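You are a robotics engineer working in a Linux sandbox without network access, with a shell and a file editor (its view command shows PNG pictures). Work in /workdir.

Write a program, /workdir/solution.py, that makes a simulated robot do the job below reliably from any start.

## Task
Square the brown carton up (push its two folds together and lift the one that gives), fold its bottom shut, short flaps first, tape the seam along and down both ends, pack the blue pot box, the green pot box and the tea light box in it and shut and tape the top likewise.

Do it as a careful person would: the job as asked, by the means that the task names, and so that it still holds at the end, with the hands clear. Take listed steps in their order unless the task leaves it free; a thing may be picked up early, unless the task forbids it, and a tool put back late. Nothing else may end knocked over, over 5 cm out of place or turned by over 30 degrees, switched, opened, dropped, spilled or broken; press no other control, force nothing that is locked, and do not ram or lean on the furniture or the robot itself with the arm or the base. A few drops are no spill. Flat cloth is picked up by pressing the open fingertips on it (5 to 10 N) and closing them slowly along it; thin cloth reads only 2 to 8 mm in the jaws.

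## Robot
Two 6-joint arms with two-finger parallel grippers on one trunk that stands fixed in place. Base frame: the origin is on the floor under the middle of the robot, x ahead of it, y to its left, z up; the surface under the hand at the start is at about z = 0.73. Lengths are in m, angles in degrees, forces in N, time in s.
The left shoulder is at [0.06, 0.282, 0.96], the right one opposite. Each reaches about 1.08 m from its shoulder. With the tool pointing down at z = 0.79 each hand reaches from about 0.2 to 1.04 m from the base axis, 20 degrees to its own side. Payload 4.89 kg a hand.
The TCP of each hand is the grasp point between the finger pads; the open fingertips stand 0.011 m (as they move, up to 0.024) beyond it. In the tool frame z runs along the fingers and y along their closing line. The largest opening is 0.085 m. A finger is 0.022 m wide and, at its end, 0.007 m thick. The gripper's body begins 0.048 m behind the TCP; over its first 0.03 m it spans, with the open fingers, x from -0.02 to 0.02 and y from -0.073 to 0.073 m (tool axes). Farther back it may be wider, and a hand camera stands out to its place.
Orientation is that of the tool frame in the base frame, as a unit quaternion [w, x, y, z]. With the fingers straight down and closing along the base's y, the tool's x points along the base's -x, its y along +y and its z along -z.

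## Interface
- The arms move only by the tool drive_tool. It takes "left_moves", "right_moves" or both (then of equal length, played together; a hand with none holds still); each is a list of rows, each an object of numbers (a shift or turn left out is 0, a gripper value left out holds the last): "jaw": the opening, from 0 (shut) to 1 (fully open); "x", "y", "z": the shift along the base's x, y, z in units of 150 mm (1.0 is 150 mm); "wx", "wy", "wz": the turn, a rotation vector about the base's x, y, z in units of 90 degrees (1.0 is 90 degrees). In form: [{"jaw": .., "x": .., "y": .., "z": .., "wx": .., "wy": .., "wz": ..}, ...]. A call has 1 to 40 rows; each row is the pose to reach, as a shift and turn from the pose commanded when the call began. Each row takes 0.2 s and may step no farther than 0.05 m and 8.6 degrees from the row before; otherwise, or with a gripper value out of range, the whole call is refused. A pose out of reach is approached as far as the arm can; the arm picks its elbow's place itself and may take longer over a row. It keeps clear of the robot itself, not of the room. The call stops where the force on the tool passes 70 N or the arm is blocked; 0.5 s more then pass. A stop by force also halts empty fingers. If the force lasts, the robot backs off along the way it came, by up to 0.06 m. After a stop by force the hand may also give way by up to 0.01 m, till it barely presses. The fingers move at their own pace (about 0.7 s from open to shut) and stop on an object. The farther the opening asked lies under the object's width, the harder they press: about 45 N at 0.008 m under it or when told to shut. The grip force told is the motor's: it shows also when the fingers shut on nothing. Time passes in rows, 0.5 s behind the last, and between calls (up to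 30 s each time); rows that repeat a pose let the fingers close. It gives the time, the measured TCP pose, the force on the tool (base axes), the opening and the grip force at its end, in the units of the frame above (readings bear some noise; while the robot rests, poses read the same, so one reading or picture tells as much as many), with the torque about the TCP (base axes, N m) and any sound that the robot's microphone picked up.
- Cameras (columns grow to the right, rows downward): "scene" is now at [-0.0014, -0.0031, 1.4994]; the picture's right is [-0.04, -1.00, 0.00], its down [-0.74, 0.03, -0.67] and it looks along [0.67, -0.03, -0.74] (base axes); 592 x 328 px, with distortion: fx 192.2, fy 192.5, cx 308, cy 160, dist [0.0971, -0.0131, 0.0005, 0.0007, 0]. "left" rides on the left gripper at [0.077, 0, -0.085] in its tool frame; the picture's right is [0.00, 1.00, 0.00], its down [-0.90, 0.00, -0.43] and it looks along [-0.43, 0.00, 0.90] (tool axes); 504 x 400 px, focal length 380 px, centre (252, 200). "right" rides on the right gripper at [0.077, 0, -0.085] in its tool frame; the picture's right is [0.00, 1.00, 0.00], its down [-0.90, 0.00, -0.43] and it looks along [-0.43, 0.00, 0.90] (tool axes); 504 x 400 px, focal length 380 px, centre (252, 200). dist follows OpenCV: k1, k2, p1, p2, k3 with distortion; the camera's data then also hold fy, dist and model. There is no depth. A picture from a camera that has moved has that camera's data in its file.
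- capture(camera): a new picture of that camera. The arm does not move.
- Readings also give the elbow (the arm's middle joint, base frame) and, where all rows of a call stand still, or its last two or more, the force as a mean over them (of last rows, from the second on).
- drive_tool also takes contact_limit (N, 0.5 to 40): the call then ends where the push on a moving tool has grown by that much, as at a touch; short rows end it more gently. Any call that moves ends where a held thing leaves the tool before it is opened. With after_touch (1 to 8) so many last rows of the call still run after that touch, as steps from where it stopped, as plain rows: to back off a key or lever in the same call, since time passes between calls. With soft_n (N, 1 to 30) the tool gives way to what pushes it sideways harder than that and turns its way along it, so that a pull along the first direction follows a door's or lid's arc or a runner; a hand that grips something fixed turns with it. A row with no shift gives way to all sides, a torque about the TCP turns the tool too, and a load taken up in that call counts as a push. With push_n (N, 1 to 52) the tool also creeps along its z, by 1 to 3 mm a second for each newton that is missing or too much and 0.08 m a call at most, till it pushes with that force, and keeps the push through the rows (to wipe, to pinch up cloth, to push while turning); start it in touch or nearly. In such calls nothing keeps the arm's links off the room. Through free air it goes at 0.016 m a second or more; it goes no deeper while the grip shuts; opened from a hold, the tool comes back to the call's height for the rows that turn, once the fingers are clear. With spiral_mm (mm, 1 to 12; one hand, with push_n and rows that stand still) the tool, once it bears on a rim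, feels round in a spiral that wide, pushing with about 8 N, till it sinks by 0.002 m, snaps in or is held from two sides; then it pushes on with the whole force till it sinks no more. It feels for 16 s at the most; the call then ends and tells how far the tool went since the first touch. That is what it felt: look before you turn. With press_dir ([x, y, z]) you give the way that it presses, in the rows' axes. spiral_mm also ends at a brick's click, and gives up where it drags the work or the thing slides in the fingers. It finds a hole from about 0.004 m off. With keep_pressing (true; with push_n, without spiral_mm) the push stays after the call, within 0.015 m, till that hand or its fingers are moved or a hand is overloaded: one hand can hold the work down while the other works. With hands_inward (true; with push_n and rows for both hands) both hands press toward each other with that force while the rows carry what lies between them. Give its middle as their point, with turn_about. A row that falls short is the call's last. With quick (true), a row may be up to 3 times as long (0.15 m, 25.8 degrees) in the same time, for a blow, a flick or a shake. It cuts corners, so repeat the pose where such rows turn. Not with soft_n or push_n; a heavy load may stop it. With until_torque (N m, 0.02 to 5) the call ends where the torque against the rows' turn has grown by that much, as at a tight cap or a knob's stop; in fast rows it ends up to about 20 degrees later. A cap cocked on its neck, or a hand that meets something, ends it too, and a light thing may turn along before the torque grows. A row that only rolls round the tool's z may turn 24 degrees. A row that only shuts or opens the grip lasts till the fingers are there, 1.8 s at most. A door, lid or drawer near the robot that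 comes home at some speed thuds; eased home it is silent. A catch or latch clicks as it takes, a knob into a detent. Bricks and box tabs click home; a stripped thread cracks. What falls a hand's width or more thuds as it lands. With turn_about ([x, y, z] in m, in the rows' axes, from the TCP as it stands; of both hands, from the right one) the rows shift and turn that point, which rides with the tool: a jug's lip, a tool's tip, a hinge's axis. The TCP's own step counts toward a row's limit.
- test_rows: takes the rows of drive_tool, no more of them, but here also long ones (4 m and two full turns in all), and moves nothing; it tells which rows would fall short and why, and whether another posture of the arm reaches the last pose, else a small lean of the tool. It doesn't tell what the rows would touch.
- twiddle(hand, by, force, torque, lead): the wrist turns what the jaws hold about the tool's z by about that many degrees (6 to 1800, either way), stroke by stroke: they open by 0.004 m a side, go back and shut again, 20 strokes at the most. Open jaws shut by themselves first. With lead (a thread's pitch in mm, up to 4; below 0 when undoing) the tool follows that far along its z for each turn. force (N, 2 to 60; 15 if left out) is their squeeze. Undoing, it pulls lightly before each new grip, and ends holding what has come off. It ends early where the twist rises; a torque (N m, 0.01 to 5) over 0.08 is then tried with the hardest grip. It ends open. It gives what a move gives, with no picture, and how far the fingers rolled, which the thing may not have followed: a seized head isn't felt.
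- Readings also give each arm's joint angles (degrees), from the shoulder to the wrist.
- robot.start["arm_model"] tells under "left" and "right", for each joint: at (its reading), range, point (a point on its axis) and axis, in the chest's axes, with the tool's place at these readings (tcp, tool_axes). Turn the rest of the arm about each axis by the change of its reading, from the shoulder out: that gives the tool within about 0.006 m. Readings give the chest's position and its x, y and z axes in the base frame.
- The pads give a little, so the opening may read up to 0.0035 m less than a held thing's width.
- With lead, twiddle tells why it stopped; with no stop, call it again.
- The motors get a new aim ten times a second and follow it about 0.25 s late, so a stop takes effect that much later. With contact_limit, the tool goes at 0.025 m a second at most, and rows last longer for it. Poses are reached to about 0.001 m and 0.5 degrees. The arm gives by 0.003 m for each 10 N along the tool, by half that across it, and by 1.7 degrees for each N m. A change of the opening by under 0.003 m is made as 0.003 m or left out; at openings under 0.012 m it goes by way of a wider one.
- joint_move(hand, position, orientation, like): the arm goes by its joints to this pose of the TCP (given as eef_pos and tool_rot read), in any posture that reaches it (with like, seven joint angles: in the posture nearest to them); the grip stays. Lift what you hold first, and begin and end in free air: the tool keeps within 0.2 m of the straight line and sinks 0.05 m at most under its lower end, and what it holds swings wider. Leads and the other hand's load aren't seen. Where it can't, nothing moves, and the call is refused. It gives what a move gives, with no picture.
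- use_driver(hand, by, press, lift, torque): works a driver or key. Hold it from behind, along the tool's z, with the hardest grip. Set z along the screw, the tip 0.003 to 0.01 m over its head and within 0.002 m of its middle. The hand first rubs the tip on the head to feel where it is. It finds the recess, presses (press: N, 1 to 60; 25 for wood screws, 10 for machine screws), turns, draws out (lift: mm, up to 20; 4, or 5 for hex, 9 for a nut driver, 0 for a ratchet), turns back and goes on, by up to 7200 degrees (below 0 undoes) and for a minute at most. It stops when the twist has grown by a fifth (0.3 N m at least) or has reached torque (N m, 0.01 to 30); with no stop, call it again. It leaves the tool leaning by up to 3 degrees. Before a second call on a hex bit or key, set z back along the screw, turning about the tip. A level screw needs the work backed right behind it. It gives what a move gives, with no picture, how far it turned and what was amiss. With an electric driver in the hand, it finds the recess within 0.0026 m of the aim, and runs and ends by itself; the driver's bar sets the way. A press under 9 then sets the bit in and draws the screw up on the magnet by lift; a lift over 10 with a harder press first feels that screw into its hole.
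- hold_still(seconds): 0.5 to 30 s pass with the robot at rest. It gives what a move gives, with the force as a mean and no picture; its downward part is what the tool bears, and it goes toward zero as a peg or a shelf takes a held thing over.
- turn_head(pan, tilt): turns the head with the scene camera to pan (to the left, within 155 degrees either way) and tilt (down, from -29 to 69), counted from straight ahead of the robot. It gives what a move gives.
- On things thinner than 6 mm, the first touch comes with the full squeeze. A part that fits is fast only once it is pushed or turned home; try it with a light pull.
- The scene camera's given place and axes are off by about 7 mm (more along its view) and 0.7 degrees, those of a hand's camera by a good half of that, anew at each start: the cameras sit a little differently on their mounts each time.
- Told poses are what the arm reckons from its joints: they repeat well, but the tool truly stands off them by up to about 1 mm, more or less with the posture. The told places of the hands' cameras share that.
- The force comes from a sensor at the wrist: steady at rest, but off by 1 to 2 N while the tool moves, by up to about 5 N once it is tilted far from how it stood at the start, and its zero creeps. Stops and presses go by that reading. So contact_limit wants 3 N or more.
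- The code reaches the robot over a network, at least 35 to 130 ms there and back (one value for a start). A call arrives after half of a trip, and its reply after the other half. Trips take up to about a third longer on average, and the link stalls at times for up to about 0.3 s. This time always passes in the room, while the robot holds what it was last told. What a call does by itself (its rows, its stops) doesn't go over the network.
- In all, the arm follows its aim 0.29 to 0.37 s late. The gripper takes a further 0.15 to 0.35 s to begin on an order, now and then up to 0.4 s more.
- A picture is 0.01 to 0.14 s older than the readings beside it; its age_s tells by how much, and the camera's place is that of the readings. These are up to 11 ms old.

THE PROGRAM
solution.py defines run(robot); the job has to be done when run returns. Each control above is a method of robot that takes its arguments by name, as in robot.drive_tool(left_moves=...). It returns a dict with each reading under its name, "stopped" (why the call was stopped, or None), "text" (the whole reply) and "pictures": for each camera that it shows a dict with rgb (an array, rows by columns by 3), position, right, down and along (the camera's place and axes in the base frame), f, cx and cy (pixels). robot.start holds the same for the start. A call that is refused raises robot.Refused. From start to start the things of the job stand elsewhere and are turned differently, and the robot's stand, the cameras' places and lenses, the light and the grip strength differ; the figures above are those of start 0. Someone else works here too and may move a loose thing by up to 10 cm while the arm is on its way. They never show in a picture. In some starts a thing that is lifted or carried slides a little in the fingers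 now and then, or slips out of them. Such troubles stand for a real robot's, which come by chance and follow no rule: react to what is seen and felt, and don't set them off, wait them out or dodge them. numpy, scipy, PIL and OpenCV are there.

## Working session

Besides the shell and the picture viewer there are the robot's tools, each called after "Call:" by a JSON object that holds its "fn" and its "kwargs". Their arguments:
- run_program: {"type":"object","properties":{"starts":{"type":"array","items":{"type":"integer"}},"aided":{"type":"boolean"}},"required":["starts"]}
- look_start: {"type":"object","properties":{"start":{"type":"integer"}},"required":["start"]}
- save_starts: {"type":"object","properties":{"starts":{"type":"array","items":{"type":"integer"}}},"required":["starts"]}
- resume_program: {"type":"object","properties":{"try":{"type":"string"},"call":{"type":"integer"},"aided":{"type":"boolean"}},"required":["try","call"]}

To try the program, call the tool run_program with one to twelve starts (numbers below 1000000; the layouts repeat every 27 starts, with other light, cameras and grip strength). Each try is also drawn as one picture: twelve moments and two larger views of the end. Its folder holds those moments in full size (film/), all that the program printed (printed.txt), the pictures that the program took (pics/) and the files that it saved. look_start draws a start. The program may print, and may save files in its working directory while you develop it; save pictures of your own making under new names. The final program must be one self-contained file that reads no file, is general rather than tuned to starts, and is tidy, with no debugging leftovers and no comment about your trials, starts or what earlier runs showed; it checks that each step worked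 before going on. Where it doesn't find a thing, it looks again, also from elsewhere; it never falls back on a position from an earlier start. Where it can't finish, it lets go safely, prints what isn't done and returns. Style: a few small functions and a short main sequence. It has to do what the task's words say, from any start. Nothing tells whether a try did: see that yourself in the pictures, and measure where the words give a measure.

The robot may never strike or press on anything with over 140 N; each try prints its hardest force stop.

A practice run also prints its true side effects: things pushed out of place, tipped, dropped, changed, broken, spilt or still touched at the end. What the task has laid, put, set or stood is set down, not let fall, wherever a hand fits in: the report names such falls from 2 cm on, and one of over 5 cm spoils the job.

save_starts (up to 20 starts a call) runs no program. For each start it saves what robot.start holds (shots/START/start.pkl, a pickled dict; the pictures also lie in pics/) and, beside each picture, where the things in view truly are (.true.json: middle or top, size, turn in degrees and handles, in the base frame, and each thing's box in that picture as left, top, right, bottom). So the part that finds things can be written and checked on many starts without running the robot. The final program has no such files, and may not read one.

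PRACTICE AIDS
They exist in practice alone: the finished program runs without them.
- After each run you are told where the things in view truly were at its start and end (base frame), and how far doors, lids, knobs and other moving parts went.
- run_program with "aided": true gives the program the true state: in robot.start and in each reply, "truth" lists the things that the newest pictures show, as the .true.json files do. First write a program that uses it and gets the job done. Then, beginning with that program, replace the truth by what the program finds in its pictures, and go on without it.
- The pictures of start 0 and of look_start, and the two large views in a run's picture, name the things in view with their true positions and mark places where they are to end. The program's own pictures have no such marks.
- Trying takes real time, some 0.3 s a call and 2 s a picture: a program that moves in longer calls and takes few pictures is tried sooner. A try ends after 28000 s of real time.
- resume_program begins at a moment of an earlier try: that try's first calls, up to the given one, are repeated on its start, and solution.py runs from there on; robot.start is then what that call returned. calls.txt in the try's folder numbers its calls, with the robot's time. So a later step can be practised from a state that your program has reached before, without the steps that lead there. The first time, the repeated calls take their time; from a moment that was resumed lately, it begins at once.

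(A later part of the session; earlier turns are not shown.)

View /workdir/tmp/m1.png

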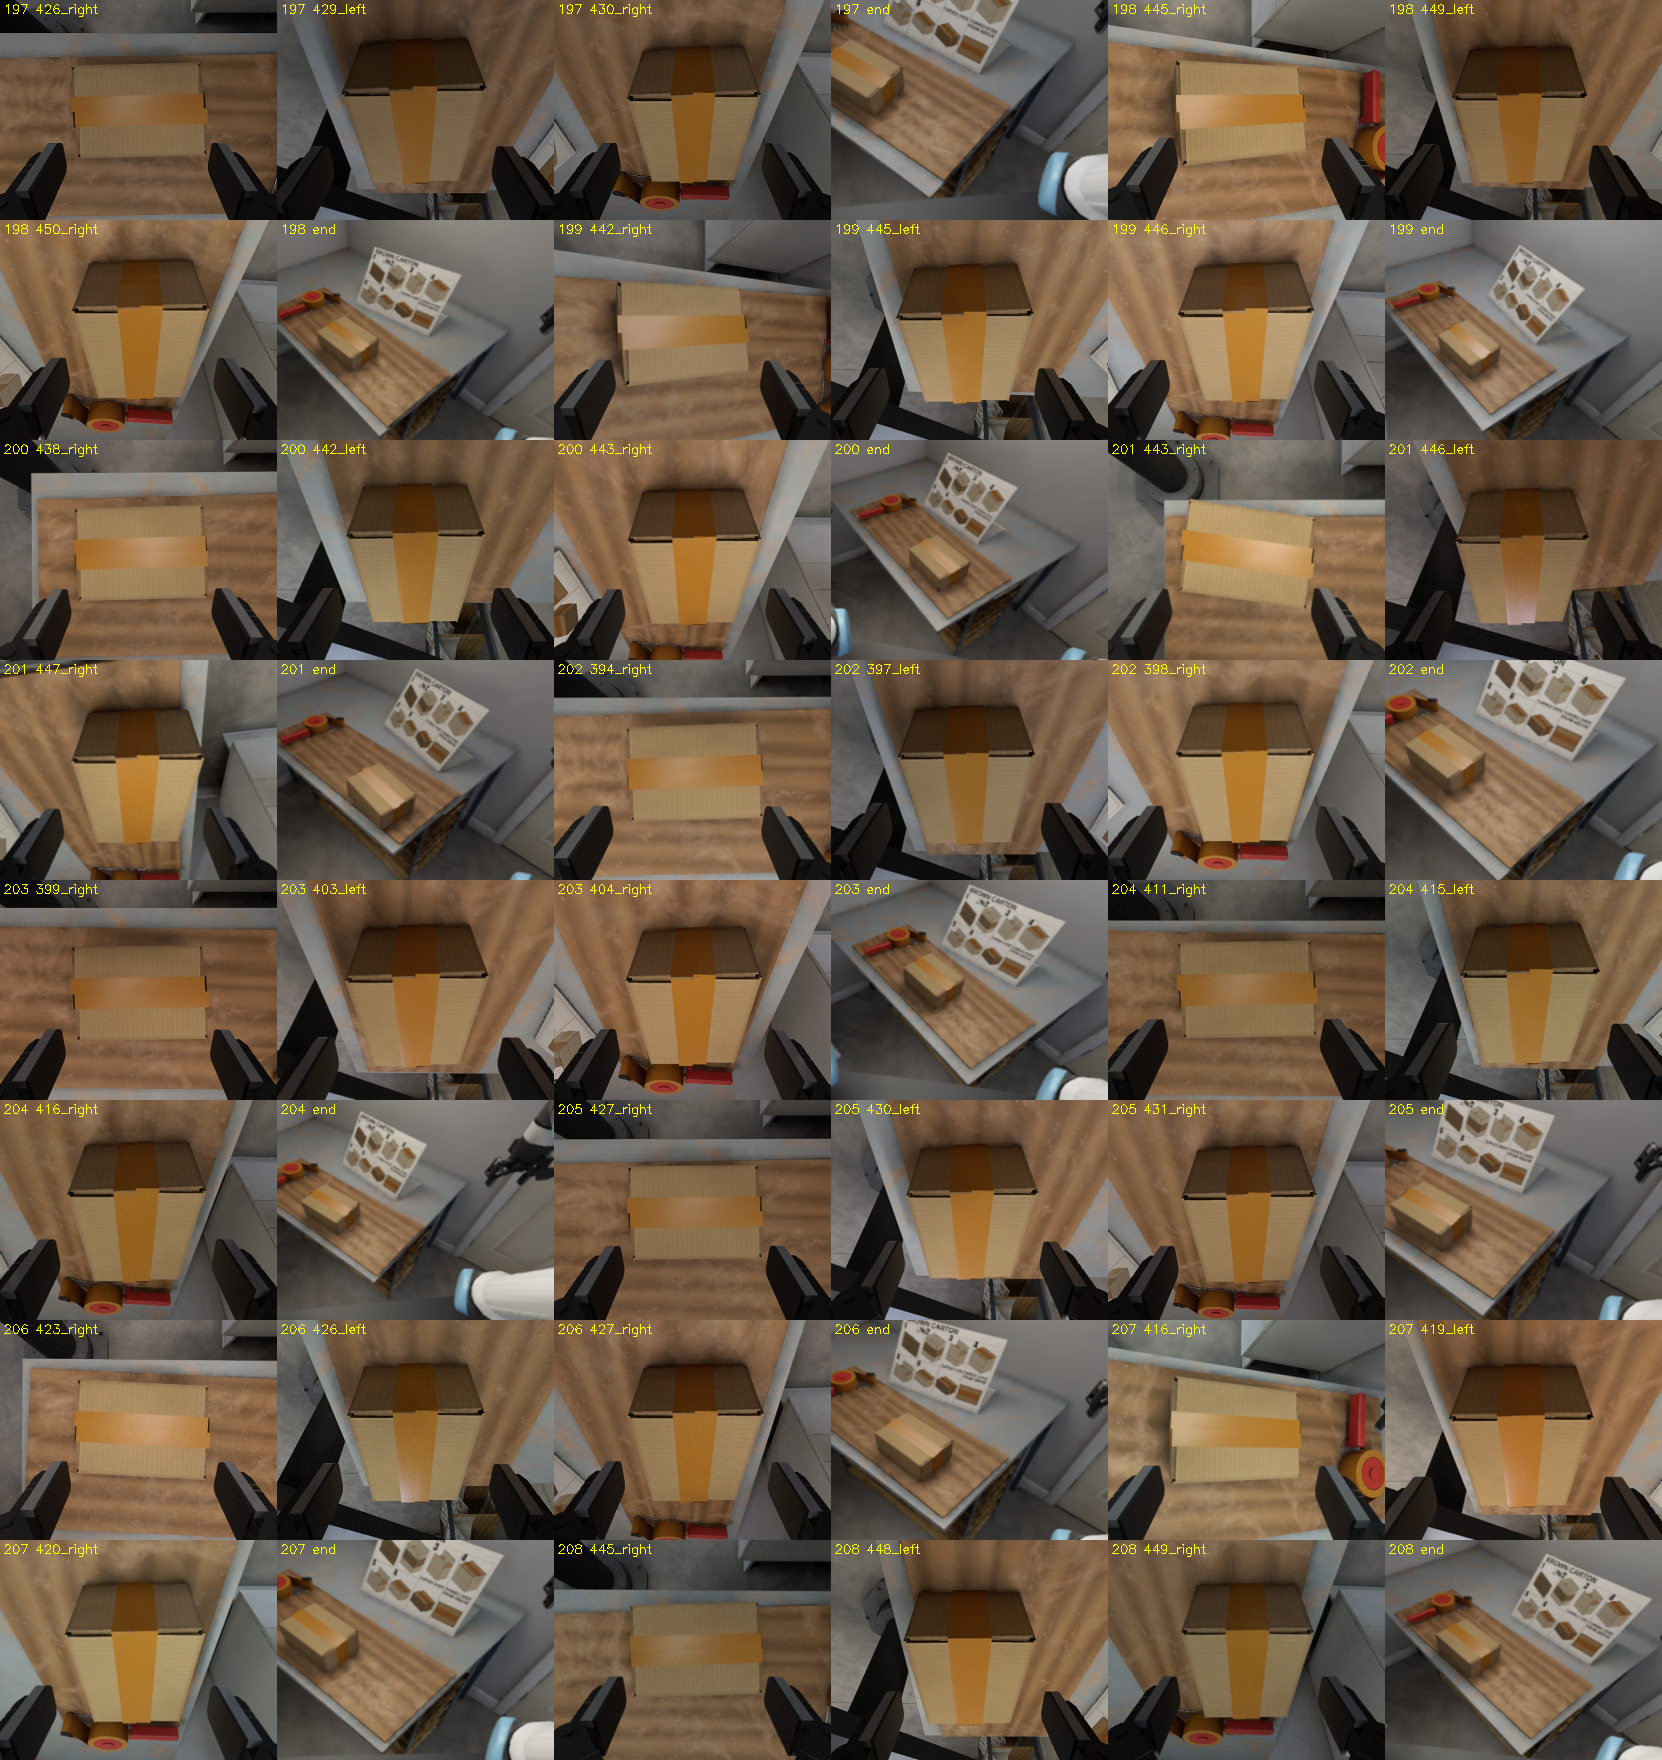

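View /workdir/tmp/m2.png

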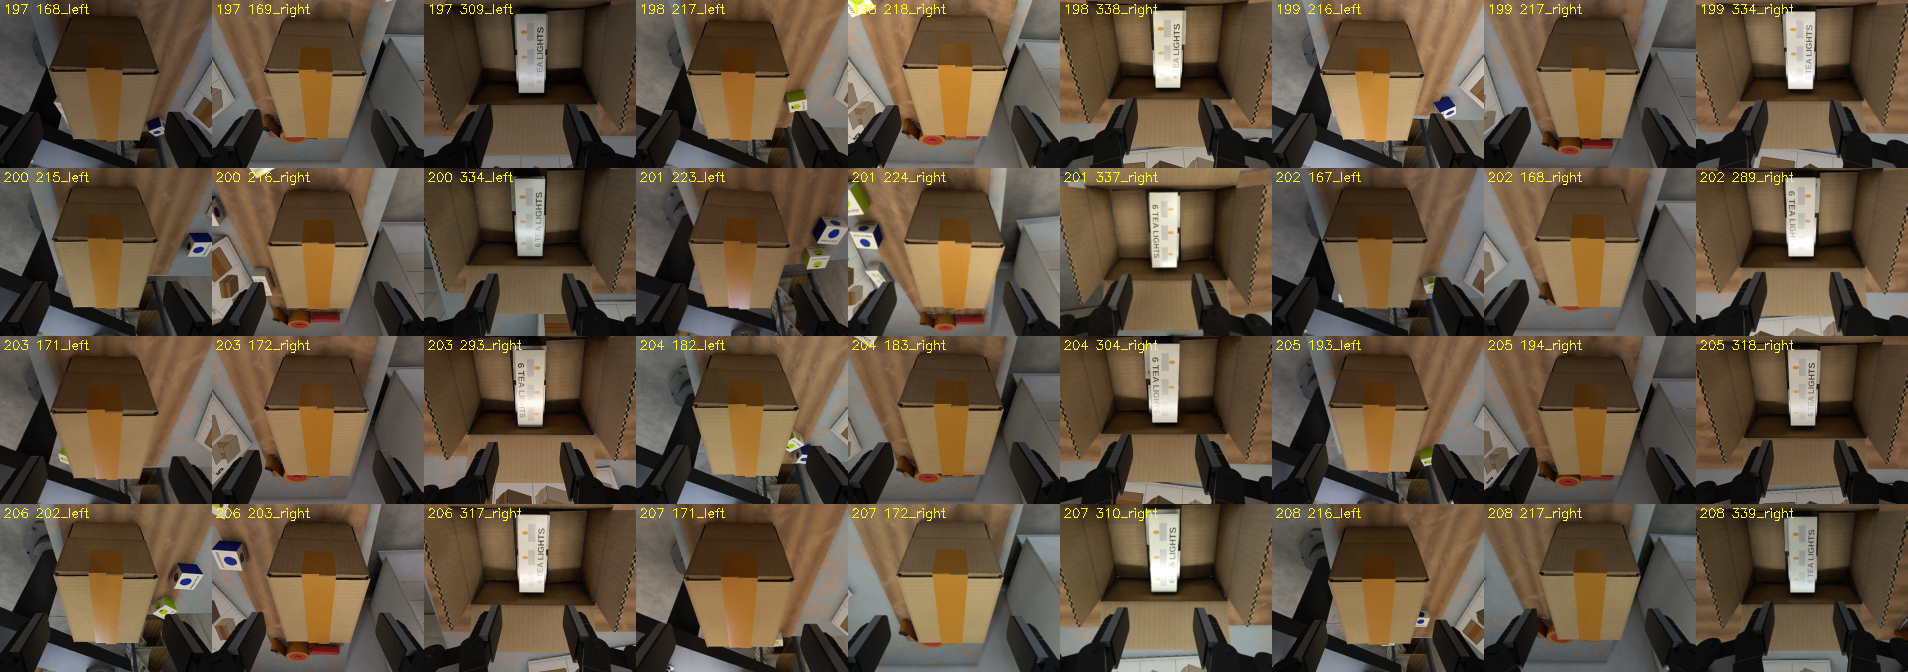

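```bash
cd /workdir; cmp solution.py runs/067_start208/solution.py && echo "identical to the tested file"; grep -nE "DEV|truth|pickle|open\(|imwrite|np\.save" solution.py; grep -n "print(" solution.py; grep -nE "^(import|from) " solution.py
```

```text
identical to the tested file
1204:                print('Looking again: %s.' % lost)
1576:        print('Stopped: %s. Not done: %s.' % (trouble, ', '.join(step[0] for step in steps)))
1:import contextlib
2:import itertools
3:import re
5:import cv2
6:import numpy as np
7:from scipy.spatial.transform import Rotation
```

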